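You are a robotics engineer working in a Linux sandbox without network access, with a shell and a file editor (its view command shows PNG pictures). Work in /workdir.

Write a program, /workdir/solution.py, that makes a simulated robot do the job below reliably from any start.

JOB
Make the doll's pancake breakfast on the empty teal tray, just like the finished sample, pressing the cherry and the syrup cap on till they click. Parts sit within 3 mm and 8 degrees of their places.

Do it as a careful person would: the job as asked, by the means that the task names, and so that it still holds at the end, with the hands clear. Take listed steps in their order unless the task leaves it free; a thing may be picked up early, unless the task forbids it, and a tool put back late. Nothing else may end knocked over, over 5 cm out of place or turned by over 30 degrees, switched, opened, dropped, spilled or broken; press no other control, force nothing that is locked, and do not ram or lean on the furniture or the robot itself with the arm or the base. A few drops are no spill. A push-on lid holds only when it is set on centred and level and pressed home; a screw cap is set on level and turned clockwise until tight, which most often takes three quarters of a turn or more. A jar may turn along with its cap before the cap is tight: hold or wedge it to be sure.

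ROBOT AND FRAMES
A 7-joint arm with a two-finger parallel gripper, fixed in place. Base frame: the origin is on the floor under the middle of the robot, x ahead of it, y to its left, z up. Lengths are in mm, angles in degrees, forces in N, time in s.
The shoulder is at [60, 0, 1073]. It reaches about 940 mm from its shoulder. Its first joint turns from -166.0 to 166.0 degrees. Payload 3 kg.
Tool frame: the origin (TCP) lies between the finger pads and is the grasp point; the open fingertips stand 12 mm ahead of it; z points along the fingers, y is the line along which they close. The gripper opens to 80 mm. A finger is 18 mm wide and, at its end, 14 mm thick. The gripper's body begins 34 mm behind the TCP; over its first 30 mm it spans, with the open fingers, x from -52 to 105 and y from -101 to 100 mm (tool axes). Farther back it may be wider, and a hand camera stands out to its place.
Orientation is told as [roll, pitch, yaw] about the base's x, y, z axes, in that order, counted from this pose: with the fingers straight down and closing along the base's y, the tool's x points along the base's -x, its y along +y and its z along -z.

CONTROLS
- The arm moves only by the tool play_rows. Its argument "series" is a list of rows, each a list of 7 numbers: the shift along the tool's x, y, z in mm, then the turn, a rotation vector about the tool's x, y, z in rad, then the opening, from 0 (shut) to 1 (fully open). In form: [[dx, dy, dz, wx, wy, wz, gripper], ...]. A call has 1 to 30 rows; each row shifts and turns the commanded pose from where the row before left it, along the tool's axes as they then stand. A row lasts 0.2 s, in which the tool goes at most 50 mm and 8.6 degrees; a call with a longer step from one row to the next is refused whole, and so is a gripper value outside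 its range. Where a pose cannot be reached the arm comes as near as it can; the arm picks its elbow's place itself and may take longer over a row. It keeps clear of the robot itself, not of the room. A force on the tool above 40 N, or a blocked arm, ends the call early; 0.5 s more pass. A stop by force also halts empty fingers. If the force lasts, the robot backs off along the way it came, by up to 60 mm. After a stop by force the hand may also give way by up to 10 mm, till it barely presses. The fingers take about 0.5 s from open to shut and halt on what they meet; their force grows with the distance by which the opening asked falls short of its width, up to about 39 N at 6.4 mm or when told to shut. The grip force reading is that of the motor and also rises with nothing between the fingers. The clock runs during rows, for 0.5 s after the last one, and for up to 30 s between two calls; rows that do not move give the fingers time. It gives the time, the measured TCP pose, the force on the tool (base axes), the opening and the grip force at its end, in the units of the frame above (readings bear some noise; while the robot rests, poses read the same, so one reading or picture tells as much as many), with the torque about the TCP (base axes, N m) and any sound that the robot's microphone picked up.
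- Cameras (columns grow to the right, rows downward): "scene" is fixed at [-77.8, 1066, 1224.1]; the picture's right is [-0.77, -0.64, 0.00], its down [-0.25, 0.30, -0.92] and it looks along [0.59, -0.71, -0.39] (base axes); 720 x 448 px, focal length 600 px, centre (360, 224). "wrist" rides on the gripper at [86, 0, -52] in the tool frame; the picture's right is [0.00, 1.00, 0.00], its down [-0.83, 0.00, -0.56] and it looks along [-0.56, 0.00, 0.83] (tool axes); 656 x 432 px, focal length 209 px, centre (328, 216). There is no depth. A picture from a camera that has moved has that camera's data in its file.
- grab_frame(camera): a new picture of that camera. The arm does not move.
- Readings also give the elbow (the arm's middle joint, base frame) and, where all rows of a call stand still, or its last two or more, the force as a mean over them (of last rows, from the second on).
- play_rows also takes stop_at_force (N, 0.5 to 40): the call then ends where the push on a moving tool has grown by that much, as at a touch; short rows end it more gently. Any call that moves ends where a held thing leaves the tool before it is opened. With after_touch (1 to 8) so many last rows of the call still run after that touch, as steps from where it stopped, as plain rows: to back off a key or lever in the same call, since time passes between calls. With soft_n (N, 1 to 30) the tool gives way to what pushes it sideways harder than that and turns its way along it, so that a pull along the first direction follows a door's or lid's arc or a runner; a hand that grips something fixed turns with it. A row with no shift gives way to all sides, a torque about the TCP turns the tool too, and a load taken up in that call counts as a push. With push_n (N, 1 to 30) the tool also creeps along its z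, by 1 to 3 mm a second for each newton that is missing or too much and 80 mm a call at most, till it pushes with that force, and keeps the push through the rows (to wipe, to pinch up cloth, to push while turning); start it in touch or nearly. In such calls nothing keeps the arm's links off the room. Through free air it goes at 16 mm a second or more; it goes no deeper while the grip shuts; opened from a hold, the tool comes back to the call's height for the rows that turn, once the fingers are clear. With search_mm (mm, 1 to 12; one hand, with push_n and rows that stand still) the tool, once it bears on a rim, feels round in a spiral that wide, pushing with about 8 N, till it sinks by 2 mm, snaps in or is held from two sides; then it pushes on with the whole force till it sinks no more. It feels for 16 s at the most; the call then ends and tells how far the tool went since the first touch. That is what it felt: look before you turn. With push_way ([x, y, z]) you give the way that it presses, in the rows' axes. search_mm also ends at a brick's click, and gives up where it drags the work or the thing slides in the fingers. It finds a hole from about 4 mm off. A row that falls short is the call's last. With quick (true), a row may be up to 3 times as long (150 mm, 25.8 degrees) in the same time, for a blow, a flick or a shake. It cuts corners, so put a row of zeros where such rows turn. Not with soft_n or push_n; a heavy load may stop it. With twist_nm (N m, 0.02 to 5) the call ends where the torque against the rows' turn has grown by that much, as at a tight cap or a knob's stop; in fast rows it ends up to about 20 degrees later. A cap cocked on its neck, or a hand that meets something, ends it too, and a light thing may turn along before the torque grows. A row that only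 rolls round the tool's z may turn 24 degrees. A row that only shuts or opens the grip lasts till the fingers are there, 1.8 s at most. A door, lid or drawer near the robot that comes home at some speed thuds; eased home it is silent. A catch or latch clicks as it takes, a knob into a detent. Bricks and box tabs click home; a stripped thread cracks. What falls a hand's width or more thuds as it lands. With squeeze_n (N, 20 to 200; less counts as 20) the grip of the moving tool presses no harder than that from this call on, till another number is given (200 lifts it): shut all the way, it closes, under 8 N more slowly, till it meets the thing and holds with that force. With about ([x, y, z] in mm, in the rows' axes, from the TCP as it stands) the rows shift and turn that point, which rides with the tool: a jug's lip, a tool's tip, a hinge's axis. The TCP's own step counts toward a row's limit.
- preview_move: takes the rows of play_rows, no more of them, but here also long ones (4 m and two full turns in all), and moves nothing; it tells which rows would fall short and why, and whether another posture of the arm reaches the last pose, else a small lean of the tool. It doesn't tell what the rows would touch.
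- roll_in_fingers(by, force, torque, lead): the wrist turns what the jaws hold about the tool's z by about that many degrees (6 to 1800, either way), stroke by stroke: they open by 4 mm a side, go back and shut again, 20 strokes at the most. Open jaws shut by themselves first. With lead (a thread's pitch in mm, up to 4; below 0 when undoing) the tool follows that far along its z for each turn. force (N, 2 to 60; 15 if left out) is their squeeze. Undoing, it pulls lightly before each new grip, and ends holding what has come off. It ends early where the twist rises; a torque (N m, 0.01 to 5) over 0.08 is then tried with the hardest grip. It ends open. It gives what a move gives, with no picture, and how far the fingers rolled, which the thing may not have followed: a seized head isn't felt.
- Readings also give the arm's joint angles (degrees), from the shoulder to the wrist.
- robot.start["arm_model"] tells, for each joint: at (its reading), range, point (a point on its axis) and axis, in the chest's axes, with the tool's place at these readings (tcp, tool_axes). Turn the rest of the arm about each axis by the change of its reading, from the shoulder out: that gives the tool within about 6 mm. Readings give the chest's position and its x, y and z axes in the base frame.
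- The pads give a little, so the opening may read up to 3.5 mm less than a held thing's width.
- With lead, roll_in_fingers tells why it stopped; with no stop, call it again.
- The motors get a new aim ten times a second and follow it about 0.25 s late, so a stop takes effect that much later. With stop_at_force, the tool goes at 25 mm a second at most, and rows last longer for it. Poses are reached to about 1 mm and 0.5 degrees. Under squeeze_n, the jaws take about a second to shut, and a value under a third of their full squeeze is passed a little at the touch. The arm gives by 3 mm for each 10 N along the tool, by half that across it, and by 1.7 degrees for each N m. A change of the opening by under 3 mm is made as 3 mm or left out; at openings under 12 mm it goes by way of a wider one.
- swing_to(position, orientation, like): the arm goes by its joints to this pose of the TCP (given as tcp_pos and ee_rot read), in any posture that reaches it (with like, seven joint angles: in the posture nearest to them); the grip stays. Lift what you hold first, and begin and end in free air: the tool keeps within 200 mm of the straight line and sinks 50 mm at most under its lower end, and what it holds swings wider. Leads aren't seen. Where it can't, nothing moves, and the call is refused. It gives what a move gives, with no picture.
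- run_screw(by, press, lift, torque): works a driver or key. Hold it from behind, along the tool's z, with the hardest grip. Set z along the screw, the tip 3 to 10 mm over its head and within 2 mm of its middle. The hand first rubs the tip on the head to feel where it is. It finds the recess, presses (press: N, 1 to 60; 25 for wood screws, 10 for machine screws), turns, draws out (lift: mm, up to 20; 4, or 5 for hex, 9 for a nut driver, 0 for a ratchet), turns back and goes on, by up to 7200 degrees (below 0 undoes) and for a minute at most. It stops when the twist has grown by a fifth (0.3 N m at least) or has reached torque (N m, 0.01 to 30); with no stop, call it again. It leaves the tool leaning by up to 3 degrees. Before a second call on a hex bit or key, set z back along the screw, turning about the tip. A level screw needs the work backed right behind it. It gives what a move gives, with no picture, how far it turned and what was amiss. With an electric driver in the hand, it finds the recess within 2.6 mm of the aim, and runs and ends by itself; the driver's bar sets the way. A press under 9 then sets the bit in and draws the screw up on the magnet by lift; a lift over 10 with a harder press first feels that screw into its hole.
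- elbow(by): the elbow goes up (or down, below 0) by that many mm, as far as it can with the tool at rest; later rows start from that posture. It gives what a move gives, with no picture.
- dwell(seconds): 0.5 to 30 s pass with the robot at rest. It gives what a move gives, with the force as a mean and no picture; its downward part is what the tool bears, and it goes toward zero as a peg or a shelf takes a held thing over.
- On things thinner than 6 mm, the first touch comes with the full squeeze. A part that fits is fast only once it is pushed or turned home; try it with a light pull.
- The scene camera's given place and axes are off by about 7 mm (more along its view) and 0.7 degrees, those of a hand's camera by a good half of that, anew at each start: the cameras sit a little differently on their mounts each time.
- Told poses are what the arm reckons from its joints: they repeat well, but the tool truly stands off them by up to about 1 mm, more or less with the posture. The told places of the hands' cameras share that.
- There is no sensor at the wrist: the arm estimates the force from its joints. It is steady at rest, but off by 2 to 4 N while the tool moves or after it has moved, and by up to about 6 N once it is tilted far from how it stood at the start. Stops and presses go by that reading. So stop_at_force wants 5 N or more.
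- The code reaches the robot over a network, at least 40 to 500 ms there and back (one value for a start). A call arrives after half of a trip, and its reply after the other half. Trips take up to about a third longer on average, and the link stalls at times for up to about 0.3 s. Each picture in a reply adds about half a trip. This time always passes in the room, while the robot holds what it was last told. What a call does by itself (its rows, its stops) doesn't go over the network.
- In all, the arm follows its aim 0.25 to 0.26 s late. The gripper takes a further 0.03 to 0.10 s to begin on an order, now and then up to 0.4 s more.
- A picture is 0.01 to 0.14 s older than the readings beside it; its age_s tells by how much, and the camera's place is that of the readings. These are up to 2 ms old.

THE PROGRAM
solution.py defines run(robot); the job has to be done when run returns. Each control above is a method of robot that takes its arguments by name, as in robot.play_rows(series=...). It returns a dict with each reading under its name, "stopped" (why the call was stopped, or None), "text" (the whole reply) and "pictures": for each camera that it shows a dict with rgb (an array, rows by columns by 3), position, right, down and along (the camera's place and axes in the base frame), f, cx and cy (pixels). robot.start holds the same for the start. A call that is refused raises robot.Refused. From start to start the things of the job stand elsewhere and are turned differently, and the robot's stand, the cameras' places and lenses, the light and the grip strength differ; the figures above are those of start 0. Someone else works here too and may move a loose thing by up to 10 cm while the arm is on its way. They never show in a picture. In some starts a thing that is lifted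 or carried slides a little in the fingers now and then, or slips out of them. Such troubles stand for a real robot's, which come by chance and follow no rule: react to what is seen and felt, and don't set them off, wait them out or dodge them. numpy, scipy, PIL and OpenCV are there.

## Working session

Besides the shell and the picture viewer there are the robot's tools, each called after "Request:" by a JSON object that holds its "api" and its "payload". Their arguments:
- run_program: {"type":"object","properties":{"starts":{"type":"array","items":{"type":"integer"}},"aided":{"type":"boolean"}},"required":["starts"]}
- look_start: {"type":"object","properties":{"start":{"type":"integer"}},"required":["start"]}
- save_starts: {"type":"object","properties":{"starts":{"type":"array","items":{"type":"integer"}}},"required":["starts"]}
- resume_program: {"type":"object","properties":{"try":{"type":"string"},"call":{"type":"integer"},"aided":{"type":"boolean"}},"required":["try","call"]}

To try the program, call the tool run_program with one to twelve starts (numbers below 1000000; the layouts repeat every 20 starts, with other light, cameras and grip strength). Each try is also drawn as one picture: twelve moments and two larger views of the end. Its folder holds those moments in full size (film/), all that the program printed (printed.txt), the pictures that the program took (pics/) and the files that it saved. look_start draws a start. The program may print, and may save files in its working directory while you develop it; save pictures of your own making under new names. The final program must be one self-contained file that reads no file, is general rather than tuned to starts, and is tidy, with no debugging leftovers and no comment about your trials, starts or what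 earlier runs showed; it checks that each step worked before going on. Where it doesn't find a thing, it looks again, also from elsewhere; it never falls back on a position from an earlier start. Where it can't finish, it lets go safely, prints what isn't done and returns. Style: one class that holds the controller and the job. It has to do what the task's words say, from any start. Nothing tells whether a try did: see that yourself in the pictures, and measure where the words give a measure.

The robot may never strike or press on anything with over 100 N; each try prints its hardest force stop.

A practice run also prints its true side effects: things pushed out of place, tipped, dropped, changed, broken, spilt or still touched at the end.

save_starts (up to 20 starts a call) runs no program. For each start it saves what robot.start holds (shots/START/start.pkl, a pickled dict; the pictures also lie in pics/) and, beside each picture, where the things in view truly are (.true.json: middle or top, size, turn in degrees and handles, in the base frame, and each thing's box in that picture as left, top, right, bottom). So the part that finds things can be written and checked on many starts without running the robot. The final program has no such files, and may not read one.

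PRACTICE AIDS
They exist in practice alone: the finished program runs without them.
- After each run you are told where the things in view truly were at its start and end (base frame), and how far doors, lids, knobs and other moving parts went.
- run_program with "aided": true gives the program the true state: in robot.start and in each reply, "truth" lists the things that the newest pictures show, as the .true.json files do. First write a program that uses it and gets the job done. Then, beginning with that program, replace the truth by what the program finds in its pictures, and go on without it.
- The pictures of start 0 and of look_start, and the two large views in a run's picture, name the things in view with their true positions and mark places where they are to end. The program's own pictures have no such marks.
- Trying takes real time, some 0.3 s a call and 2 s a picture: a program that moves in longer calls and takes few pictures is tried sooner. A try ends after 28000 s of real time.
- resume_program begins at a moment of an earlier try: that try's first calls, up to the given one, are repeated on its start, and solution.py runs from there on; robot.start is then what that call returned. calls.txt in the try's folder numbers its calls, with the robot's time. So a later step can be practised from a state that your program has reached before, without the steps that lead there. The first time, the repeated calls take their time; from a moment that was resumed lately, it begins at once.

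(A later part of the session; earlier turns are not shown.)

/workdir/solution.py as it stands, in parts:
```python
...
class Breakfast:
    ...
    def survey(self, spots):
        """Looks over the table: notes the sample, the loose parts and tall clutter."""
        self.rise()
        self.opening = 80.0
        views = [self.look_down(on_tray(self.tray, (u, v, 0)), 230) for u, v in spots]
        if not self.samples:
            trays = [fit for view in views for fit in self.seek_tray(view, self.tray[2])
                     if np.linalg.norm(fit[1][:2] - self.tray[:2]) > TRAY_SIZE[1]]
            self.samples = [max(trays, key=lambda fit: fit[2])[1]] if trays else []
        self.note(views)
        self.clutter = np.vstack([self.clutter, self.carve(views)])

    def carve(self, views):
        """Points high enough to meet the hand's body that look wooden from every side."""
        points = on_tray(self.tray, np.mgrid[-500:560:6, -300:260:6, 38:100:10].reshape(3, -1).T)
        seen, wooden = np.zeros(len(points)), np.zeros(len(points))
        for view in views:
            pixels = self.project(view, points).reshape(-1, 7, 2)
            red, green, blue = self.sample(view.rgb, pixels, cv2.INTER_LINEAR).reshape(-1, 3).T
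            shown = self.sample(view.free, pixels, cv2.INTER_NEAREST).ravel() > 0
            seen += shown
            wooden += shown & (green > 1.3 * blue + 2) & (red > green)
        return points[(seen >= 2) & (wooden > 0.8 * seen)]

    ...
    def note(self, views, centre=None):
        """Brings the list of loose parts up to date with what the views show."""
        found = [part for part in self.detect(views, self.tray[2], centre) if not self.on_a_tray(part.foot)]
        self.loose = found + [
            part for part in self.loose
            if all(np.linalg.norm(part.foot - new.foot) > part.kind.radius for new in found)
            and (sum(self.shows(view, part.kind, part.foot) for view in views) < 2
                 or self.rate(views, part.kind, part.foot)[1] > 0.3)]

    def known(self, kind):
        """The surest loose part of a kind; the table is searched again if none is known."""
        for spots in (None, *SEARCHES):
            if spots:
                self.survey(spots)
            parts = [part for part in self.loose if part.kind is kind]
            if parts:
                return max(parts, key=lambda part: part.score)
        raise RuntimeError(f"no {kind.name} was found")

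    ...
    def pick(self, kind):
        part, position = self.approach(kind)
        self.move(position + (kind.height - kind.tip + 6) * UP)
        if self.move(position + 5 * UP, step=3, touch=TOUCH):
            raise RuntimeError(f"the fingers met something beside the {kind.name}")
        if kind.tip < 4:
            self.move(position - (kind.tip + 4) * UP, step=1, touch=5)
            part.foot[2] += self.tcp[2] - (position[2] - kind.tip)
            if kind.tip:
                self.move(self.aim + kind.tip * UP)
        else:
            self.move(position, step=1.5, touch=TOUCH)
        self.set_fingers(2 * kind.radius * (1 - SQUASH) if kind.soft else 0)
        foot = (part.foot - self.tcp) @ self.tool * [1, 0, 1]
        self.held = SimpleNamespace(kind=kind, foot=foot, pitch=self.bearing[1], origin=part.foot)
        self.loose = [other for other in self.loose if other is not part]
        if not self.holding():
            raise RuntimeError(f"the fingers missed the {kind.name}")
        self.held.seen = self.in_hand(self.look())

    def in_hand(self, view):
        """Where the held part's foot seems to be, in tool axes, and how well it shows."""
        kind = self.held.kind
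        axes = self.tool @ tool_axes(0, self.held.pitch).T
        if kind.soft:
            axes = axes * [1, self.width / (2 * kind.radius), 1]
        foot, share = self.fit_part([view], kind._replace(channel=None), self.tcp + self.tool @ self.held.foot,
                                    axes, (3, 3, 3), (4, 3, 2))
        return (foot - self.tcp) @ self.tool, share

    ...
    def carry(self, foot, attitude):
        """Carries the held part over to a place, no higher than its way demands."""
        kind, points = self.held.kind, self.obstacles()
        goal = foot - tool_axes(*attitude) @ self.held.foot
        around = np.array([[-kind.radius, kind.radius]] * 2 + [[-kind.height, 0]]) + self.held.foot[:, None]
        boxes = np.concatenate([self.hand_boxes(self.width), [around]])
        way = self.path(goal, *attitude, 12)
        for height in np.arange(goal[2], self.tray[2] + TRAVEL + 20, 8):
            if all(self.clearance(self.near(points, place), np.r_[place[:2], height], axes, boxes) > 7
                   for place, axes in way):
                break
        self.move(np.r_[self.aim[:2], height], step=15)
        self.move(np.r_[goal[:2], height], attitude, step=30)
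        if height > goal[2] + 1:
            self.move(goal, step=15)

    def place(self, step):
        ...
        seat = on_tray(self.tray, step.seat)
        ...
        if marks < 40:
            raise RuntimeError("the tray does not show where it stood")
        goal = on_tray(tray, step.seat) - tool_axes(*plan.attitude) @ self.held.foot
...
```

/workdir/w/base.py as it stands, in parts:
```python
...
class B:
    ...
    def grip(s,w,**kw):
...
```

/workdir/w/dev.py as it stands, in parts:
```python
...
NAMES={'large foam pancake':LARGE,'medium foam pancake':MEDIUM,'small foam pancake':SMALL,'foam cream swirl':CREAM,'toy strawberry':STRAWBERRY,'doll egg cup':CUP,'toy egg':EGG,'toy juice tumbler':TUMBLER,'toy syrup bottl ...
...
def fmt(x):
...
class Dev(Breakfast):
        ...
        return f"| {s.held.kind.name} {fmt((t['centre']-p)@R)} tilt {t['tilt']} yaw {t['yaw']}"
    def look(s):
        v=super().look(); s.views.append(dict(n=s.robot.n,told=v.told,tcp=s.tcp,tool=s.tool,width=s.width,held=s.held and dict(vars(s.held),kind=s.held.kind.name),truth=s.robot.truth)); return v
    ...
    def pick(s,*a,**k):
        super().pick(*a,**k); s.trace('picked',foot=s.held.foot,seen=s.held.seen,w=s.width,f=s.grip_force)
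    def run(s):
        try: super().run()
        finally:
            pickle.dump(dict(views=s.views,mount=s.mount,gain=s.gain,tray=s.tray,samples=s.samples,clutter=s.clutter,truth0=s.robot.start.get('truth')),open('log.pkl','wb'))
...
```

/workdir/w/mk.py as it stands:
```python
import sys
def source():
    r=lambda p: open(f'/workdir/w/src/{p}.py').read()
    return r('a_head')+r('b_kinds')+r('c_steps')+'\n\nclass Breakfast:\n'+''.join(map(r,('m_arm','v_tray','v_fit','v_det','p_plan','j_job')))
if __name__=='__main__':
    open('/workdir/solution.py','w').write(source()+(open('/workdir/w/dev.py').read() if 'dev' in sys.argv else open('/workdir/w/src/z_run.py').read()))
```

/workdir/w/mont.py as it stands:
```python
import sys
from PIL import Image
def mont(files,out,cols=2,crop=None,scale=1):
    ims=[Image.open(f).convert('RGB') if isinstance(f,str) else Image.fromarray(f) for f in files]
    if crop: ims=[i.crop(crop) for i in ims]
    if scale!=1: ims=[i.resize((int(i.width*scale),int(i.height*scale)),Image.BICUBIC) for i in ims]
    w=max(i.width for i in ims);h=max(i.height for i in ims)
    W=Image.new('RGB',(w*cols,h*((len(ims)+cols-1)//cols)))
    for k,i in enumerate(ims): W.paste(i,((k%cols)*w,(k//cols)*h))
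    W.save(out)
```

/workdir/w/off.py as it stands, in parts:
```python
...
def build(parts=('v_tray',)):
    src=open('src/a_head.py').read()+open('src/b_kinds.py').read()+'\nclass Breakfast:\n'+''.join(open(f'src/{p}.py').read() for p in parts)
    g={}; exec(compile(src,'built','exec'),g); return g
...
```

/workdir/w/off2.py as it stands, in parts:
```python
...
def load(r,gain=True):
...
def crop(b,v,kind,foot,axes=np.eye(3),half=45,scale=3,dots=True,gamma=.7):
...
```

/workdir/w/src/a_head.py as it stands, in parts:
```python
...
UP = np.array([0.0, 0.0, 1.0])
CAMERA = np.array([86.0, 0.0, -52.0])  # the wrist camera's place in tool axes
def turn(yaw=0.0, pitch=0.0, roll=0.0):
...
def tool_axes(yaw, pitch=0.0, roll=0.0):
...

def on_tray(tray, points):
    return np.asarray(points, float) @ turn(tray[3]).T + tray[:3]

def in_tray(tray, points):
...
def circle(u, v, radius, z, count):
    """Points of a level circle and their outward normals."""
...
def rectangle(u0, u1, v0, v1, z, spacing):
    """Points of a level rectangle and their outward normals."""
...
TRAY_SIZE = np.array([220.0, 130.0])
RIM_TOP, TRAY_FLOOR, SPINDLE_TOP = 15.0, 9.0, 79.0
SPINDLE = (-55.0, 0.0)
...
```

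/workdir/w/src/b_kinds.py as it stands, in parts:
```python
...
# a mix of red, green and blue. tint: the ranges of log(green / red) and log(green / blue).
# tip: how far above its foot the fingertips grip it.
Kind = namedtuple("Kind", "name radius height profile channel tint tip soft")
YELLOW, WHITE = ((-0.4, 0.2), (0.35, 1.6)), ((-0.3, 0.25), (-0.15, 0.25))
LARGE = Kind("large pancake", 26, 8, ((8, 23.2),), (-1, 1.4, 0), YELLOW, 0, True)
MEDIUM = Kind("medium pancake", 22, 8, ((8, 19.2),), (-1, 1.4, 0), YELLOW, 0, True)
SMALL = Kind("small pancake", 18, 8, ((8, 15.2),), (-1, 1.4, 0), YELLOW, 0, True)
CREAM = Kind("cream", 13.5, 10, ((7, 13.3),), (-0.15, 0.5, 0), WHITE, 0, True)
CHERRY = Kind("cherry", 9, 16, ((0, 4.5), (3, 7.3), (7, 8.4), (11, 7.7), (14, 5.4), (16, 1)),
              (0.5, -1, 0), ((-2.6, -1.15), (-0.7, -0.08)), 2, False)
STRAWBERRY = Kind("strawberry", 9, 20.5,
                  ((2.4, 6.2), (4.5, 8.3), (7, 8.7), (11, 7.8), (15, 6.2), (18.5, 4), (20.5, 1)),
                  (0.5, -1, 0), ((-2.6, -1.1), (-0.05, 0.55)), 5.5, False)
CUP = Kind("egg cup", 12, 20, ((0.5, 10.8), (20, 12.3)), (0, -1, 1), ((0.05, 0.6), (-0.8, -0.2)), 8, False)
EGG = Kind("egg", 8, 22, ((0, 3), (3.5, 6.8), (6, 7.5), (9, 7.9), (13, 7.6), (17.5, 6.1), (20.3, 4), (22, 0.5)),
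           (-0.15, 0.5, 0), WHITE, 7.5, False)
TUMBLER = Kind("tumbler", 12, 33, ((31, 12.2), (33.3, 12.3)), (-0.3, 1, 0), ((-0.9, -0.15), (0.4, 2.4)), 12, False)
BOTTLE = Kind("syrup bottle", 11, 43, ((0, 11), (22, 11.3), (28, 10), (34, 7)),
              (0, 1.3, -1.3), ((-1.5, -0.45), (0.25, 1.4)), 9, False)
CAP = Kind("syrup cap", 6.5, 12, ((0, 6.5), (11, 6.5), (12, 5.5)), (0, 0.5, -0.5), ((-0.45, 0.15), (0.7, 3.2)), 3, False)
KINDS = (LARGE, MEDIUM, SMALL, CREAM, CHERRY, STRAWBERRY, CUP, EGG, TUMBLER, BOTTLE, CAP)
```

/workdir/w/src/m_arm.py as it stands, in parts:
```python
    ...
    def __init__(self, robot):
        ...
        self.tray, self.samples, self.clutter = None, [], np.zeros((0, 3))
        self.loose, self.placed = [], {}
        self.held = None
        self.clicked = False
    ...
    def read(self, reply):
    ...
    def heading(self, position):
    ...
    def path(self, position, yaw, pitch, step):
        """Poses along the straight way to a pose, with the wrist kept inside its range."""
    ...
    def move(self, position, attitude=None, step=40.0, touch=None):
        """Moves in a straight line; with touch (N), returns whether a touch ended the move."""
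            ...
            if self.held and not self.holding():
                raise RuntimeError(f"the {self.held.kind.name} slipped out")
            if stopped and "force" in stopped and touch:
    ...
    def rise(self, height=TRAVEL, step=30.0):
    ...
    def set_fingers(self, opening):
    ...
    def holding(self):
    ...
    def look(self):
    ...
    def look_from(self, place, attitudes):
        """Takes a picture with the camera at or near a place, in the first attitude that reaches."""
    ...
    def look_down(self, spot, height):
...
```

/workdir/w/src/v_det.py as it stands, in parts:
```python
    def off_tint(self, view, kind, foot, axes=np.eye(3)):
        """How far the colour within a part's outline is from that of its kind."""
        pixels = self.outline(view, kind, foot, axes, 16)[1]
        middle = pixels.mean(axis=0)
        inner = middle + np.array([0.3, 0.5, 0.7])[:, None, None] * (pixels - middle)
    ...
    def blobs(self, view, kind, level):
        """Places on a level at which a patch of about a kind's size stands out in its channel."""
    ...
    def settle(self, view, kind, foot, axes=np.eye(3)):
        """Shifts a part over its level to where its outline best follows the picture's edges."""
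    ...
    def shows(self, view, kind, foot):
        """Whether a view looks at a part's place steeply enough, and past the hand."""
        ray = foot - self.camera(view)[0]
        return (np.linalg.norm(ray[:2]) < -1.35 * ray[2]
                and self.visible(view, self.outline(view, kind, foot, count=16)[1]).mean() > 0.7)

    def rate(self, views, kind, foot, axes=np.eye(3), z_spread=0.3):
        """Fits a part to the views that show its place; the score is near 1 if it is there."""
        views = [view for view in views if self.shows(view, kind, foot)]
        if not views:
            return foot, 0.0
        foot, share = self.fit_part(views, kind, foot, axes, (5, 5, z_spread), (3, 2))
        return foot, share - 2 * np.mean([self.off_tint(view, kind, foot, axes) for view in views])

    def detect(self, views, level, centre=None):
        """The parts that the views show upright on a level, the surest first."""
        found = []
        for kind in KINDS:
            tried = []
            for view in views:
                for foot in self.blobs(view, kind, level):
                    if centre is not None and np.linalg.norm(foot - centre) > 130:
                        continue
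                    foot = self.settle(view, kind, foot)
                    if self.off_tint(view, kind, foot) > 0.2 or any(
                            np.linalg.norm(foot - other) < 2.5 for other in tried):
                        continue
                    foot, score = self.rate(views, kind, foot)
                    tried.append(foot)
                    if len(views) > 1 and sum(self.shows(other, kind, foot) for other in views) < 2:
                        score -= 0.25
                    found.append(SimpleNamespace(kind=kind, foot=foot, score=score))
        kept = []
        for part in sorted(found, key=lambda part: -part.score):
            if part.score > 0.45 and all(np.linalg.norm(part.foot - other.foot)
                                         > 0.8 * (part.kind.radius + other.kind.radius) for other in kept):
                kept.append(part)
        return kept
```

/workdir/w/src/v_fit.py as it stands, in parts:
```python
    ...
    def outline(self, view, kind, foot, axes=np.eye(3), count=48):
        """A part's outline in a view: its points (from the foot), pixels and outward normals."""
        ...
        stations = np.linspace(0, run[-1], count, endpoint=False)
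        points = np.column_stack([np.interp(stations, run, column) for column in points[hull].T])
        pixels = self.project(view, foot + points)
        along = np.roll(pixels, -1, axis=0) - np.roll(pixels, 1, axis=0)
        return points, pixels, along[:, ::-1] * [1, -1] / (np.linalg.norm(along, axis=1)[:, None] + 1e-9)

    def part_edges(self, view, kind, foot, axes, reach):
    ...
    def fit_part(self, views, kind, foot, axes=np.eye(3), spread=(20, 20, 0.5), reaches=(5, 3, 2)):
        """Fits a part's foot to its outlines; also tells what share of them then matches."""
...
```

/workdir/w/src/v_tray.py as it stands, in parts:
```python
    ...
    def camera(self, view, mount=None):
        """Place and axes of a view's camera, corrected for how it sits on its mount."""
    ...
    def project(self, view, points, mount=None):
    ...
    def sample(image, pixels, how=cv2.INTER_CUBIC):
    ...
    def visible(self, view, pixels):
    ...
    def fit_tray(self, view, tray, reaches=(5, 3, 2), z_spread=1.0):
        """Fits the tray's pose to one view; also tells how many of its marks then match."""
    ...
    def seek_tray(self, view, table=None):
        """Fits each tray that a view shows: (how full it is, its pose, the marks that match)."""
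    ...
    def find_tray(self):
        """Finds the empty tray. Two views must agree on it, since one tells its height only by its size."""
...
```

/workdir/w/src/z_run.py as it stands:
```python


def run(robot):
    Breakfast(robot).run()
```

```bash
cd /workdir/w; cp -r src src_v1
python - <<'E'
import re
p='src/b_kinds.py'; s=open(p).read()
s=s.replace('''BOTTLE = Kind("syrup bottle", 11, 43, ((0, 11), (22, 11.3), (28, 10), (34, 7)),
              (0, 1.3, -1.3), ((-1.5, -0.45), (0.25, 1.4)), 9, False)''','''BOTTLE = Kind("syrup bottle", 11, 43, ((9.3, 11.1), (24, 11.2), (28, 10), (33, 7)),
              (0, 1.6, -1.2), ((-1.5, -0.2), (0.15, 1.4)), 9, False)''')
open(p,'w').write(s)
E
cat > src/c_steps.py <<'E'

# A part's seat (u, v, height of its foot), the height at which it first meets that seat,
# and whether it has to click. Parts on the same spot go on in this order.
Step = namedtuple("Step", "kind seat entry click", defaults=(False,))
STEPS = (
    Step(BOTTLE, (16, 40, TRAY_FLOOR), 13.5),
    Step(TUMBLER, (83.8, 40, TRAY_FLOOR), 13.5),
    *(Step(STRAWBERRY, (u, -43, 11), 19) for u in (12, 48, 84)),
    Step(CUP, (50, 2, TRAY_FLOOR), 13.5),
    Step(EGG, (50, 2, 20), 29),
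    *(Step(kind, (*SPINDLE, 13 + 8 * k), SPINDLE_TOP)
      for k, kind in enumerate((LARGE, LARGE, MEDIUM, MEDIUM, SMALL, SMALL, CREAM))),
    Step(CHERRY, (*SPINDLE, 71), SPINDLE_TOP, True),
    Step(CAP, (16, 40, 44), 52, True),
)
LABEL_BEARING = -90.0        # where the print on the sample's bottle faces, in tray axes

TRAVEL = 120.0               # height of the TCP over the table at which the hand clears everything
TWISTS = range(-95, 186, 5)  # the yaws that the wrist allows, counted from the arm's heading
REACH = 700.0                # farthest distance of the wrist from the shoulder
TOUCH = 6.0                  # N, ends a careful approach
SQUEEZE = 25.0               # N, holds a rigid part
SQUASH = 0.18                # share of its width by which foam is squashed to hold it

# Spots (u, v) from which to look over the table, round after round.
SEARCHES = (
    [(u, -135) for u in (-270, -100, 80, 250, 410)] + [(u, 25) for u in (410, 250, 80, -100, -270)],
    [(u, -190) for u in (-380, -190, 0, 170, 340, 500)] + [(u, 110) for u in (500, 340, 170, 0, -190, -380)],
)
# Shifts along the tool's x and y that are tried when a part does not go onto its seat.
NUDGES = ((0, 0), (1.4, 0), (-1.4, 0), (0, 1.4), (0, -1.4), (2.8, 0), (-2.8, 0))


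class Trouble(Exception):
    """A step that did not work out."""
E
sed -i 's/RuntimeError/Trouble/g' src/*.py
python - <<'E'
p='/workdir/w/src/a_head.py'; s=open(p).read()
s=s.replace('''def on_tray(''','''def wrapped(angle):
    return (angle + 180) % 360 - 180


def on_tray(''',1)
open(p,'w').write(s)

p='/workdir/w/src/m_arm.py'; s=open(p).read()
s=s.replace('''        self.loose, self.placed = [], {}
''','''        self.loose, self.placed, self.cleared = [], [], []
''')
open(p,'w').write(s)

p='/workdir/w/src/v_det.py'; s=open(p).read()
a=s.index('    def rate('); 
s=s[:a]+'''    def rate(self, views, kind, foot, axes=np.eye(3), z_spread=0.3):
        """Fits a part to the views that show its place; the score is near 1 if it is there."""
        views = [view for view in views if self.shows(view, kind, foot)]
        if not views:
            return foot, 0.0
        foot, share = self.fit_part(views, kind, foot, axes, (5, 5, z_spread), (3, 2))
        tints = sorted(self.off_tint(view, kind, foot, axes) for view in views)
        return foot, share - 2 * np.mean(tints[:-1] or tints)  # glare may spoil one view

    def detect(self, views, level, centre=None):
        """The parts that the views show upright on a level."""
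        found = []
        for kind in KINDS:
            tried = []
            for view in views:
                for foot in self.blobs(view, kind, level):
                    if centre is not None and np.linalg.norm(foot - centre) > 130:
                        continue
                    foot = self.settle(view, kind, foot)
                    if self.off_tint(view, kind, foot) > 0.2 or any(
                            np.linalg.norm(foot - other) < 2.5 for other in tried):
                        continue
                    foot, score = self.rate(views, kind, foot)
                    tried.append(foot)
                    if len(views) > 1 and sum(self.shows(other, kind, foot) for other in views) < 2:
                        score -= 0.25
                    found.append(SimpleNamespace(kind=kind, foot=foot, score=score, views=views))
        return found

    @staticmethod
    def distinct(parts):
        """Of parts that would overlap, keeps the surest."""
        kept = []
        for part in sorted(parts, key=lambda part: -part.score):
            if part.score > 0.45 and all(np.linalg.norm(part.foot - other.foot)
                                         > 0.8 * (part.kind.radius + other.kind.radius) for other in kept):
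                kept.append(part)
        return kept

    def label_error(self, views, foot):
        """The turn that would make the bottle's print face like the sample's, and how well it shows."""
        ring, normals = circle(0, 0, BOTTLE.radius, 0, 180)
        ink, weight = np.zeros(180), np.full(180, 1e-6)
        for view in views:
            pixels = self.project(view, foot + ring + np.arange(11.5, 21.6)[:, None, None] * UP)
            green = self.sample(view.rgb, pixels)[..., 1] + 5
            ray = self.camera(view)[0] - foot - ring - 17 * UP
            distance = np.linalg.norm(ray, axis=1)
            facing = np.maximum(0, (ray * normals).sum(axis=1) / distance - 0.25) * (150 / distance) ** 2
            facing *= self.visible(view, pixels[0]) & self.visible(view, pixels[-1])
            ink += facing * np.clip(1 - green[5:].min(axis=0) / green[:3].max(axis=0), 0, 0.35)
            weight += facing
        ink, weight = ink / weight, np.minimum(weight, 0.3)
        angles = np.arange(0, 360, 2)
        prints = np.clip(0.5 + (42 - np.abs(wrapped(angles - angles[:, None]))) / 12, 0, 1)
        best = ((ink - 0.33 * prints) ** 2 @ weight).argmin()
        return wrapped(self.tray[3] + LABEL_BEARING - angles[best]), prints[best] @ weight / prints[best].sum() / 0.3
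'''
open(p,'w').write(s)
E
cat > src/p_plan.py <<'E'

    # ------------------------------------------------------------------ room for the hand

    @staticmethod
    def hand_boxes(opening):
        """The hand as boxes (x, y and z ranges) in tool axes: pads, fingers, body, camera bar."""
        half = opening / 2
        return np.array([
            [(-9, 9), (half, half + 14.5), (-7, 12)], [(-9, 9), (-half - 14.5, -half), (-7, 12)],
            [(-11, 11), (half, half + 27), (-34, -7)], [(-11, 11), (-half - 27, -half), (-34, -7)],
            [(-26, 26), (-102, 102), (-75, -34)], [(-53, 108), (-22, 22), (-120, -50)]], float)

    @staticmethod
    def solid(kind, foot):
        """Points over the surface of an upright part."""
        heights, radii = np.transpose(kind.profile if len(kind.profile) > 2 else [(0, kind.radius)])
        rings = [(np.interp(z, heights, radii), z) for z in np.arange(kind.height, 0, -6)]
        rings += [(r, kind.height) for r in np.arange(rings[0][0] - 9, 0, -9)]
        return foot + np.vstack([circle(0, 0, r, z, 8 + int(r))[0] for r, z in rings])

    def kit(self, tray, steps):
        """Points over a tray's rim and spindle and over the parts that stand on it."""
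        rim = [rectangle(-110 + inset, 110 - inset, -65 + inset, 65 - inset, RIM_TOP, 5)[0] for inset in (0, 4)]
        spindle = [circle(*SPINDLE, 1.5, z, 4)[0] for z in np.arange(SPINDLE_TOP, RIM_TOP, -5)]
        return on_tray(tray, np.vstack(rim + spindle + [self.solid(step.kind, step.seat) for step in steps]))

    def obstacles(self, but=None):
        return np.vstack([self.clutter, self.kit(self.tray, self.placed),
                          *(self.kit(sample, STEPS) for sample in self.samples),
                          *(self.solid(part.kind, part.foot) for part in self.loose if part is not but)])

    @staticmethod
    def clearance(points, position, axes, boxes):
        """The least gap between the points and the hand's boxes; below 0 where they overlap."""
        local = ((points - position) @ axes)[:, None]
        beyond = np.maximum(boxes[..., 0] - local, local - boxes[..., 1])
        gaps = np.linalg.norm(np.maximum(beyond, 0), axis=2) + np.minimum(beyond.max(axis=2), 0)
        return gaps.min(initial=50.0)

    @staticmethod
    def near(points, spot, distance=150):
        return points[np.linalg.norm((points - spot)[:, :2], axis=1) < distance]

    def plan_grasp(self, part, seat, spin):
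        """The attitude with most room round a part; with spin, one that lets it be turned so far."""
        points, plans = self.obstacles(part), []
        around_part, around_seat = self.near(points, part.foot), self.near(points, seat)
        boxes = self.hand_boxes(2 * part.kind.radius + 10)
        for pitch in (0, 10, 20, 30, 40):
            lean = np.radians(pitch)
            offset = (part.kind.tip + 12 * np.cos(lean) + 9 * np.sin(lean)) * UP
            for twist in TWISTS:
                attitude = (self.heading(part.foot) + twist, pitch)
                axes = tool_axes(*attitude)
                stretch = self.stretch(part.foot + offset, axes)
                if stretch > REACH + 10:
                    continue
                room = self.clearance(around_part, part.foot + offset, axes, boxes)
                cost = (0.2 * pitch - min(room, 10) - 3 * min(room, 3) + 0.3 * max(0, stretch - REACH + 15)
                        + 0.005 * abs(twist - 45))
                if spin is not None:
                    axes = tool_axes(attitude[0] + spin, pitch)
                    cost += 6 * (not TWISTS[0] <= self.twist(seat, attitude[0] + spin) <= TWISTS[-1]
                                 or self.clearance(around_seat, seat + offset, axes, boxes) < 4)
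                plans.append(SimpleNamespace(cost=cost, room=room, offset=offset, attitude=attitude))
        if not plans:
            raise Trouble(f"the {part.kind.name} is out of reach")
        return min(plans, key=lambda plan: plan.cost)

    def plan_release(self, seat, lifts=(0,), yaw=None):
        """The attitude with most room at a seat, near a yaw if given, and how far above it to let go."""
        points, plans = self.near(self.obstacles(), seat), []
        boxes = self.hand_boxes(2 * self.held.kind.radius + 7)
        inward = self.tray[:3] - seat
        for twist in np.array(TWISTS) + (0 if yaw is None else (self.twist(seat, yaw) + 2.5) % 5 - 2.5):
            attitude = (self.heading(seat) + twist, self.held.pitch)
            axes = tool_axes(*attitude)
            position = seat - axes @ self.held.foot
            for lift in lifts:
                room = self.clearance(points, position + lift * UP, axes, boxes)
                if room > 2:
                    break
            cost = (0.5 * lift - min(room, 6) - 3 * min(room, 2) - 0.02 * axes[:, 0] @ inward
                    + 0.5 * max(0, self.stretch(position, axes) - REACH + 20))
            if yaw is not None:
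                miss = abs(wrapped(attitude[0] - yaw))
                cost += min(miss, 5) + 0.02 * miss + 20 * (room < 2)
            plans.append(SimpleNamespace(cost=cost, room=room, lift=lift, attitude=attitude))
        return min(plans, key=lambda plan: plan.cost)
E
cat > src/j_job.py <<'E'

    # ------------------------------------------------------------------ the table

    def survey(self, spots):
        """Looks over the table: notes the sample, the loose parts and tall clutter."""
        self.rise()
        self.opening = 80.0
        views = [self.look_down(on_tray(self.tray, (u, v, 0)), 230) for u, v in spots]
        if not self.samples:
            trays = [fit for view in views for fit in self.seek_tray(view, self.tray[2])
                     if np.linalg.norm(fit[1][:2] - self.tray[:2]) > TRAY_SIZE[1]]
            self.samples = [max(trays, key=lambda fit: fit[2])[1]] if trays else []
        self.note(views)
        self.clutter = self.carve(views)

    def carve(self, views):
        """Points high enough to meet the hand's body that look wooden from every side."""
        points = on_tray(self.tray, np.mgrid[-500:560:6, -300:260:6, 38:100:10].reshape(3, -1).T)
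        seen, wooden = np.zeros(len(points)), np.zeros(len(points))
        for view in views:
            pixels = self.project(view, points).reshape(-1, 7, 2)
            red, green, blue = self.sample(view.rgb, pixels, cv2.INTER_LINEAR).reshape(-1, 3).T
            shown = self.sample(view.free, pixels, cv2.INTER_NEAREST).ravel() > 0
            seen += shown
            wooden += shown & (green > 1.3 * blue + 2) & (red > green)
        return np.reshape([point for point in points[(seen >= 2) & (wooden > 0.8 * seen)]
                           if not self.on_a_tray(point) and all(
                               np.linalg.norm((point - part.foot)[:2]) > part.kind.radius + 15
                               for part in self.loose)], (-1, 3))

    def on_a_tray(self, foot):
        return any((np.abs(in_tray(tray, foot)[:2]) < TRAY_SIZE / 2 + 4).all() for tray in [self.tray, *self.samples])

    def note(self, views, centre=None):
        """Brings the list of loose parts up to date with what the views show."""
        for part in self.loose:
            if sum(self.shows(view, part.kind, part.foot) for view in views) >= 2:
                part.foot, score = self.rate(views, part.kind, part.foot)
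                part.score = max(score, part.score) if score > 0.3 else 0
        found = [part for part in self.detect(views, self.tray[2], centre) if not self.on_a_tray(part.foot)]
        self.loose = self.distinct(self.loose + found)

    def known(self, kind):
        """The surest loose part of a kind; the table is searched again if none is known."""
        for spots in (None, *SEARCHES):
            if spots:
                self.survey(spots)
            parts = [part for part in self.loose if part.kind is kind]
            if parts:
                return max(parts, key=lambda part: part.score)
        raise Trouble(f"no {kind.name} was found")

    def forget(self, part):
        self.loose = [other for other in self.loose if other is not part]

    # ------------------------------------------------------------------ taking a part

    def approach(self, step):
        """Brings the open hand over a part and measures it afresh; returns it and where to grip."""
        kind, part = step.kind, self.known(step.kind)
        spin = self.label_error(part.views, part.foot)[0] if kind is BOTTLE else None
        plan = self.plan_grasp(part, on_tray(self.tray, step.seat), spin)
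        axes, spot, earlier = tool_axes(*plan.attitude), part.foot, part.views
        self.rise()
        self.opening = 2 * kind.radius + 10
        above = np.r_[spot[:2], self.tray[2] + TRAVEL]
        aside = 60 * axes[:, 1] * np.sign(axes[:, 1] @ (self.tcp - spot) + 0.1)
        views = [self.look_from(above + aside + (axes @ CAMERA) * UP, [plan.attitude])]
        self.move(above)
        self.move(spot + 68 * UP)
        views.append(self.look())
        self.note(views, spot)
        parts = [part for part in self.loose if part.kind is kind and np.linalg.norm(part.foot - spot) < 10]
        if not parts:
            raise Trouble(f"the {kind.name} is not where it was seen")
        part = parts[0]
        part.foot, _ = self.rate(views, kind, part.foot, z_spread=1.5)
        self.trace("near", foot=part.foot, kind=kind, scores=[self.rate([view], kind, part.foot)[1] for view in views])
        if self.rate(views[1:], kind, part.foot)[1] < 0.3:
            self.forget(part)
            raise Trouble(f"the {kind.name} does not show clearly")
        if self.clearance(self.obstacles(part), part.foot + plan.offset, axes,
                          self.hand_boxes(self.opening)) < min(plan.room - 1, 3):
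            raise Trouble(f"something stands too near the {kind.name}")
        part.views = views + earlier
        return part, part.foot + plan.offset

    def pick(self, step):
        kind = step.kind
        part, position = self.approach(step)
        self.forget(part)
        self.move(position + (kind.height - kind.tip + 6) * UP)
        if self.lower(position + 5 * UP, 3) > 2:
            raise Trouble(f"the fingers met something beside the {kind.name}")
        if kind.tip < 4:
            self.move(position - (kind.tip + 4) * UP, step=1, touch=5)
            part.foot[2] += self.tcp[2] - (position[2] - kind.tip)
            if kind.tip:
                self.move(self.aim + kind.tip * UP)
        else:
            self.lower(position)
        self.set_fingers(2 * kind.radius * (1 - SQUASH) if kind.soft else 0)
        self.held = SimpleNamespace(kind=kind, foot=(part.foot - self.tcp) @ self.tool * [1, 0, 1],
                                    pitch=self.bearing[1], yaw=None)
        if not self.holding():
            raise Trouble(f"the fingers missed the {kind.name}")
        if not self.on_a_tray(part.foot):
            self.cleared.append(part.foot)
        view = self.look()
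        self.held.seen = self.in_hand(view)
        if kind is BOTTLE:
            self.held.yaw = self.bearing[0] + self.label_error([view] + part.views, part.foot)[0]

    def in_hand(self, view):
        """Where the held part's foot seems to be, in tool axes, and how well it shows."""
        kind = self.held.kind
        axes = self.tool @ tool_axes(0, self.held.pitch).T
        if kind.soft:
            axes = axes * [1, self.width / (2 * kind.radius), 1]
        foot, share = self.fit_part([view], kind._replace(channel=None), self.tcp + self.tool @ self.held.foot,
                                    axes, (3, 3, 3), (4, 3, 2))
        return (foot - self.tcp) @ self.tool, share

    # ------------------------------------------------------------------ placing it

    def lower(self, goal, step=1.5):
        """Goes down to a goal or till something firm is met; returns the height that is left."""
        for _ in range(5):
            before = self.tcp[2]
            if not self.move(goal, step=step, touch=TOUCH) or self.tcp[2] > before - 1.2 or self.tcp[2] < goal[2] + 3:
                break
        return self.tcp[2] - goal[2]

    def carry(self, foot, attitude):
        """Carries the held part over to a place, no higher than its way demands."""
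        kind, points = self.held.kind, self.obstacles()
        goal = foot - tool_axes(*attitude) @ self.held.foot
        around = np.array([[-kind.radius, kind.radius]] * 2 + [[-kind.height, 0]]) + self.held.foot[:, None]
        boxes = np.concatenate([self.hand_boxes(self.width), [around]])
        way = self.path(goal, *attitude, 12)
        tallest = max((part.kind.height for part in self.loose), default=0)
        lowest = max(goal[2], goal[2] - foot[2] + self.tray[2] + tallest + 8, self.aim[2])
        for height in np.arange(lowest, max(lowest, self.tray[2] + TRAVEL) + 20, 8):
            if all(self.clearance(self.near(points, place), np.r_[place[:2], height], axes, boxes) > 7
                   for place, axes in way):
                break
        self.move(np.r_[self.aim[:2], height], step=15)
        self.move(np.r_[goal[:2], height], attitude, step=30)
        if height > goal[2] + 1:
            self.move(goal, step=15)

    def release(self):
        self.held = None
        self.set_fingers(self.width + 10)
        self.move(self.aim + 20 * UP, step=8)

    def put_down(self):
        """Sets the held part down on the table, on the roomiest spot that a part was taken from."""
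        kind, points = self.held.kind, self.obstacles()
        spot = max(self.cleared, key=lambda spot: min(60, np.linalg.norm((points - spot)[:, :2], axis=1).min())
                   - 0.3 * max(0, np.linalg.norm((spot - self.shoulder)[:2]) - 680)
                   - 0.02 * np.linalg.norm(spot - self.tcp))
        attitude = self.plan_release(spot).attitude
        self.carry(spot + 22 * UP, attitude)
        self.lower(spot - tool_axes(*attitude) @ self.held.foot - 2.5 * UP)
        self.release()
        self.loose.append(SimpleNamespace(kind=kind, foot=spot, score=0.5, views=[]))

    def place(self, step):
        kind, depth = step.kind, step.entry - step.seat[2]
        seat = on_tray(self.tray, step.seat)
        plan = self.plan_release(seat, (0,) if step.click else np.arange(0, depth - 3, 1.0), self.held.yaw)
        axes = tool_axes(*plan.attitude)
        self.carry(seat + (depth + 14) * UP, plan.attitude)
        view = self.look()
        tray, marks = self.fit_tray(view, self.tray)
        seen = self.in_hand(view)
        slide = (seen[0] - self.held.seen[0]) @ [0.57, 0, 0.82]
        self.trace("hover", step=step, plan=plan, tray=tray, marks=marks, seen=seen, slide=slide)
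        if marks < 50:
            raise Trouble("the tray does not show where it stood")
        for nudge in NUDGES:
            goal = on_tray(tray, step.seat) + turn(plan.attitude[0])[:, :2] @ nudge - axes @ self.held.foot
            self.clicked = False
            self.move(goal + (depth + 6) * UP, step=3)
            self.lower(goal + (plan.lift or -1.5) * UP)
            left = self.tcp[2] - goal[2]
            self.trace("down", left=left, clicked=self.clicked)
            if left < max(depth - 3, 2.7, plan.lift + 1.5):
                break
            self.move(self.aim + 4 * UP, step=3)
        else:
            raise Trouble(f"the {kind.name} does not go onto its seat")
        for force in (12, 20, 30):
            if step.click and not self.clicked:
                self.move(np.r_[self.aim[:2], goal[2] - 10], step=1, touch=force)
                self.trace("press", left=self.tcp[2] - goal[2], clicked=self.clicked)
        self.release()
        self.rise(step.seat[2] + 75)

    def check(self, step):
        """Looks whether the part just released sits on its seat."""
        view = self.look()
        tray, marks = self.fit_tray(view, self.tray)
        foot, score = self.rate([view], step.kind._replace(channel=None), on_tray(tray, step.seat))
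        off = in_tray(tray, foot) - step.seat
        self.trace("check", off=off, score=score, marks=marks, clicked=self.clicked)
        if score < 0.2 or np.linalg.norm(off) > 3.5:
            raise Trouble(f"the {step.kind.name} does not show on its seat")
        if step.click and not self.clicked:
            raise Trouble(f"the {step.kind.name} did not click")
        if step.kind is BOTTLE:
            views = []
            for side in (0, 180, 90, -90):
                self.move(self.aim, (tray[3] + LABEL_BEARING + 180 + side, 0))
                views.append(self.look())
                foot, _ = self.rate(views, BOTTLE, foot)
                error, shown = self.label_error(views, foot)
                self.trace("label", error=error, shown=shown)
                if shown > 0.6:
                    break
            if abs(error) > 6:
                self.loose.append(SimpleNamespace(kind=BOTTLE, foot=foot, score=1.0, views=views))
                raise Trouble("the bottle's label faces the wrong way")

    # ------------------------------------------------------------------ the job

    def trace(self, *a, **k):
        pass

    def recover(self):
        """Leaves the hand empty and clear after something went wrong."""
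        if self.held and self.holding():
            try:
                self.put_down()
            except Trouble:
                pass
        self.held = None
        self.set_fingers(self.width + 8)
        self.rise()

    def build(self, step):
        for _ in range(4):
            try:
                self.pick(step)
                self.place(step)
                self.check(step)
                self.placed.append(step)
                return
            except Trouble as trouble:
                print(trouble)
                self.trace("trouble", text=str(trouble))
                self.recover()
                if "was found" in str(trouble):
                    return

    def run(self):
        self.find_tray()
        self.survey(SEARCHES[0])
        for k, step in enumerate(STEPS):
            if all(below in self.placed for below in STEPS[:k] if below.seat[:2] == step.seat[:2]):
                self.build(step)
        self.rise(200)
        print("not done:", [step.kind.name for step in STEPS if step not in self.placed])
E
cat > u3.py <<'E'
from off2 import *
b,V,d=load('010_start1')
views=[V(i) for i in range(8,18)]
t=time.time(); b.note(views); print(time.time()-t)
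for p in b.loose: print(p.kind.name,p.foot,round(p.score,2))
print(len(b.carve(views)))
p=[p for p in b.loose if p.kind is BOTTLE][0]
print('label',b.label_error(views,p.foot),'true',wrapped(b.tray[3]+10))
nv=[V(106),V(107)]
f,s=b.rate(nv,BOTTLE,p.foot,z_spread=1.5); print(f,s,[b.rate([v],BOTTLE,f)[1] for v in nv])
print('label',b.label_error(nv,f),b.label_error(nv+views,f),b.label_error([V(108)]+nv+views,f))
f=on_tray(b.samples[0],(16,40,9)); print('sample',b.label_error(views,f))
E
python u3.py
```

```text
27.407875537872314
large pancake [295.38 659.21 761.34] 1.0
large pancake [641.74 364.42 761.29] 1.0
medium pancake [673.07 239.25 761.3 ] 1.0
small pancake [394.94 398.54 761.21] 1.0
small pancake [572.1  410.76 761.29] 1.0
syrup cap [508.18 237.97 761.37] 0.99
cream [271.59 523.4  760.83] 0.98
medium pancake [197.61 562.88 761.1 ] 0.97
egg [379.13 449.11 760.74] 0.92
tumbler [315.87 456.37 762.48] 0.92
egg cup [592.24 218.03 760.91] 0.87
cherry [115.05 632.48 760.27] 0.81
strawberry [471.65 396.22 760.51] 0.78
strawberry [522.11 424.13 760.  ] 0.72
strawberry [415.22 345.27 760.24] 0.72
syrup bottle [717.37 295.82 760.09] 0.58
193
label (np.float64(-21.04635719347533), np.float64(0.1457658224973858)) true -35.04635719347533
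[715.82 296.45 763.57] 0.7916666666666666 [np.float64(1.0), np.float64(0.7708333333333334)]
label (np.float64(38.95364280652467), np.float64(0.6944815909605055)) (np.float64(44.95364280652467), np.float64(0.9925762696817303)) (np.float64(40.95364280652467), np.float64(1.0))
sample (np.float64(-9.04635719347533), np.float64(0.3357347692387387))
```

```bash
cd /workdir/w; cat > u4.py <<'E'
from off2 import *
b,V,d=load('010_start1')
foot=np.array([716.3,296.3,760.6])
ims=[]
K=BOTTLE._replace(profile=((9.3,11.1),(24,11.1),(28,11),(31,10),(34,8),(36,5.5)))
for i in (11,14,15,106,107,108):
    v=V(i); im=crop(b,v,K,foot,half=48,scale=4,dots=False)
    P,px,n=b.outline(v,K,foot); c=px.mean(0).round().astype(int)
    def dot(q,col):
        for p in q: cv2.circle(im,tuple(((p-c+48+.5)*4-.5).round().astype(int).tolist()),1,col,-1)
    dot(px,(0,255,0))
    for z,r in ((24,11.1),(43,3),(36,3.5)): dot(b.project(v,foot+circle(0,0,r,z,20)[0]),(0,255,255))
    ims.append(im)
mont(ims,'a.png',3)
E
python u4.py
```

```text
(no output)
```

View /workdir/w/a.png

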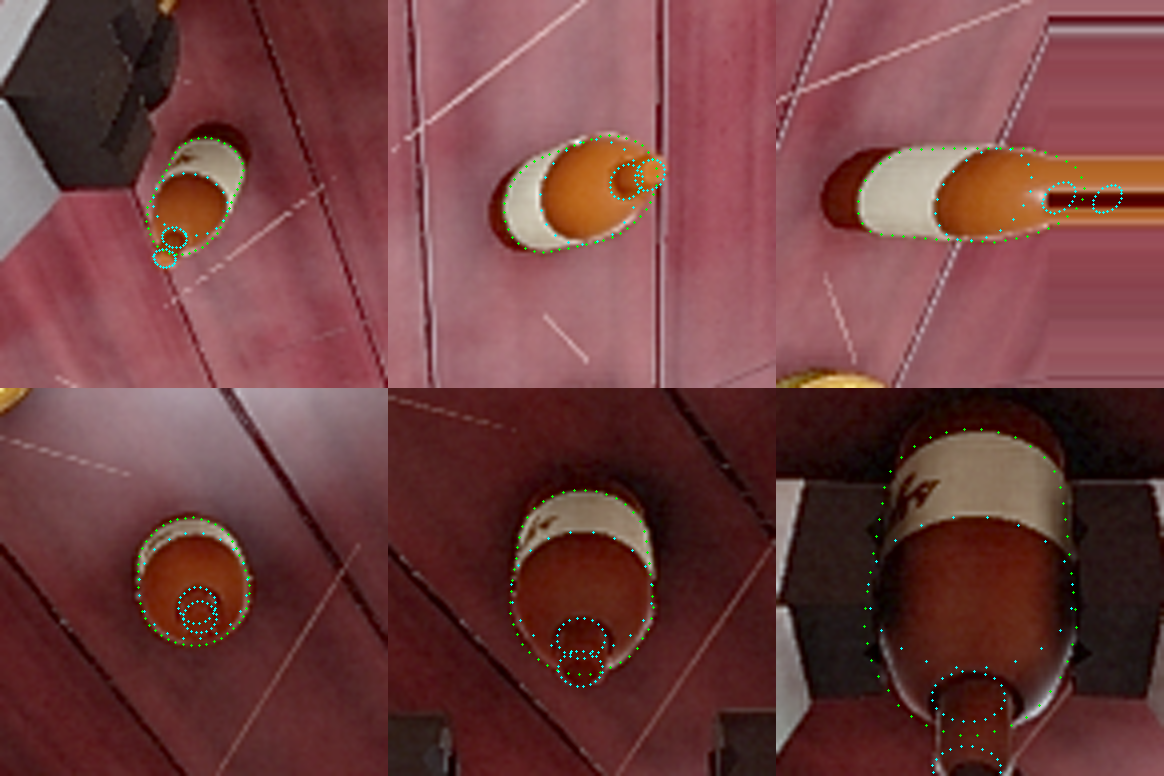

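```bash
cd /workdir/w; python - <<'E'
p='src/b_kinds.py'; s=open(p).read()
s=s.replace('''BOTTLE = Kind("syrup bottle", 11, 43, ((9.3, 11.1), (24, 11.2), (28, 10), (33, 7)),
              (0, 1.6, -1.2), ((-1.5, -0.2), (0.15, 1.4)), 9, False)''','''BOTTLE = Kind("syrup bottle", 11, 43, ((9.3, 11.1), (24, 11.1)), (0, 0.2, 0.3), ((-1.6, -0.4), (0.3, 1.6)), 9, False,
              ((24, 11), (28, 10.8), (31, 9.7), (34, 7.5)))''')
s=s.replace('''# tip: how far above its foot the fingertips grip it.
Kind = namedtuple("Kind", "name radius height profile channel tint tip soft")''','''# tip: how far above its foot the fingertips grip it. body: the profile that has the tint,
# where the outline is that of a label.
Kind = namedtuple("Kind", "name radius height profile channel tint tip soft body", defaults=(None,))''')
open(p,'w').write(s)
p='src/v_fit.py'; s=open(p).read()
s=s.replace('''for column in points[hull].T])
''','''for column in points[hull].T])
        if kind.body:  # only the near half of a label shows
            away = np.cross(axes[:, 2], np.cross(foot - self.camera(view)[0], axes[:, 2]))
            points -= 2 * np.maximum(0, points @ away)[:, None] * away / (away @ away)
''')
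open(p,'w').write(s)
p='src/v_det.py'; s=open(p).read()
s=s.replace('''        pixels = self.outline(view, kind, foot, axes, 16)[1]
        middle''','''        pixels = self.outline(view, kind._replace(profile=kind.body or kind.profile, body=None), foot, axes, 16)[1]
        middle''')
s=s.replace('''        return (np.linalg.norm(ray[:2]) < -1.35 * ray[2]
''','''        return ((0.27 if kind.body else 0) <= np.linalg.norm(ray[:2]) / -ray[2] < 1.35
''')
open(p,'w').write(s)
p='src/p_plan.py'; s=open(p).read()
s=s.replace('''np.transpose(kind.profile if len(kind.profile) > 2 else [(0, kind.radius)])''','''np.transpose(kind.profile if len(kind.profile) > 2 else kind.body or [(0, kind.radius)])''')
open(p,'w').write(s)
E
python u3.py | tail -7
```

```text
strawberry [522.11 424.13 760.  ] 0.72
strawberry [415.22 345.27 760.24] 0.72
193
label (np.float64(-25.04635719347533), np.float64(0.1225587164222469)) true -35.04635719347533
[715.92 296.54 761.39] 0.8333333333333334 [0.0, np.float64(0.8333333333333334)]
label (np.float64(-27.04635719347533), np.float64(0.13332147438215503)) (np.float64(-27.04635719347533), np.float64(0.23825186457749842)) (np.float64(-25.04635719347533), np.float64(0.3586207369249203))
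sample (np.float64(-9.04635719347533), np.float64(0.3357347692387387))
```

```bash
cd /workdir/w; python u3.py | grep -i "bottle"; python - <<'E'
p='dev.py'; s=open(p).read()
s=s.replace('''    def run(s):
        try: super().run()
''','''    def judge(s):
        s.look_down(on_tray(s.tray,(0,-60,0)),260); T=s.robot.truth
        tr=[t for t in T if 'tray' in t['name']]
        if not tr: return
        tray=np.r_[tr[0]['centre'][:2],760,tr[0]['yaw']]; bad=[]; worst=0
        for st in STEPS:
            c=[t for t in T if NAMES.get(t['name']) is st.kind]
            if st.kind is CAP: continue
            if not c: bad.append(st.kind.name+' unseen'); continue
            want=np.add(st.seat,[0,0,st.kind.height/2]); t=min(c,key=lambda t:np.linalg.norm(in_tray(tray,t['centre'])-want)); off=in_tray(tray,t['centre'])-want
            s.trace('judge',kind=st.kind,off=off,tilt=t['tilt'],yaw=wrapped(t['yaw']-tray[3]))
            worst=max(worst,np.linalg.norm(off))
            if np.linalg.norm(off)>2.6 or t['tilt']>5 or (st.kind is BOTTLE and abs(wrapped(t['yaw']-tray[3]))>7): bad.append(f"{st.kind.name} {fmt(off)} tilt {t['tilt']} yaw {wrapped(t['yaw']-tray[3])}")
        print('JUDGE',bad,f'{worst:.1f} t={s.robot.clock:.0f} pics={s.robot.pics}')
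    def run(s):
        try:
            super().run()
            if s.robot.truth: s.judge()
''')
s=s.replace('''s.trace('picked',foot=s.held.foot,''','''s.trace('picked',yaw=s.held.yaw,foot=s.held.foot,''')
s=s.replace('''    def look(s):''','''    def label_error(s,views,foot):
        e=super().label_error(views,foot); T=[t for t in s.robot.truth if 'bottle' in t['name']]
        s.trace('labelfit',n=len(views),e=e,true=T and wrapped(s.tray[3]-T[0]['yaw'])); return e
    def look(s):''')
open(p,'w').write(s)
E
python mk.py dev; python -c "
import ast;ast.parse(open('/workdir/solution.py').read())"
```

```text
syrup bottle [716.79 296.6  760.32] 0.85
```

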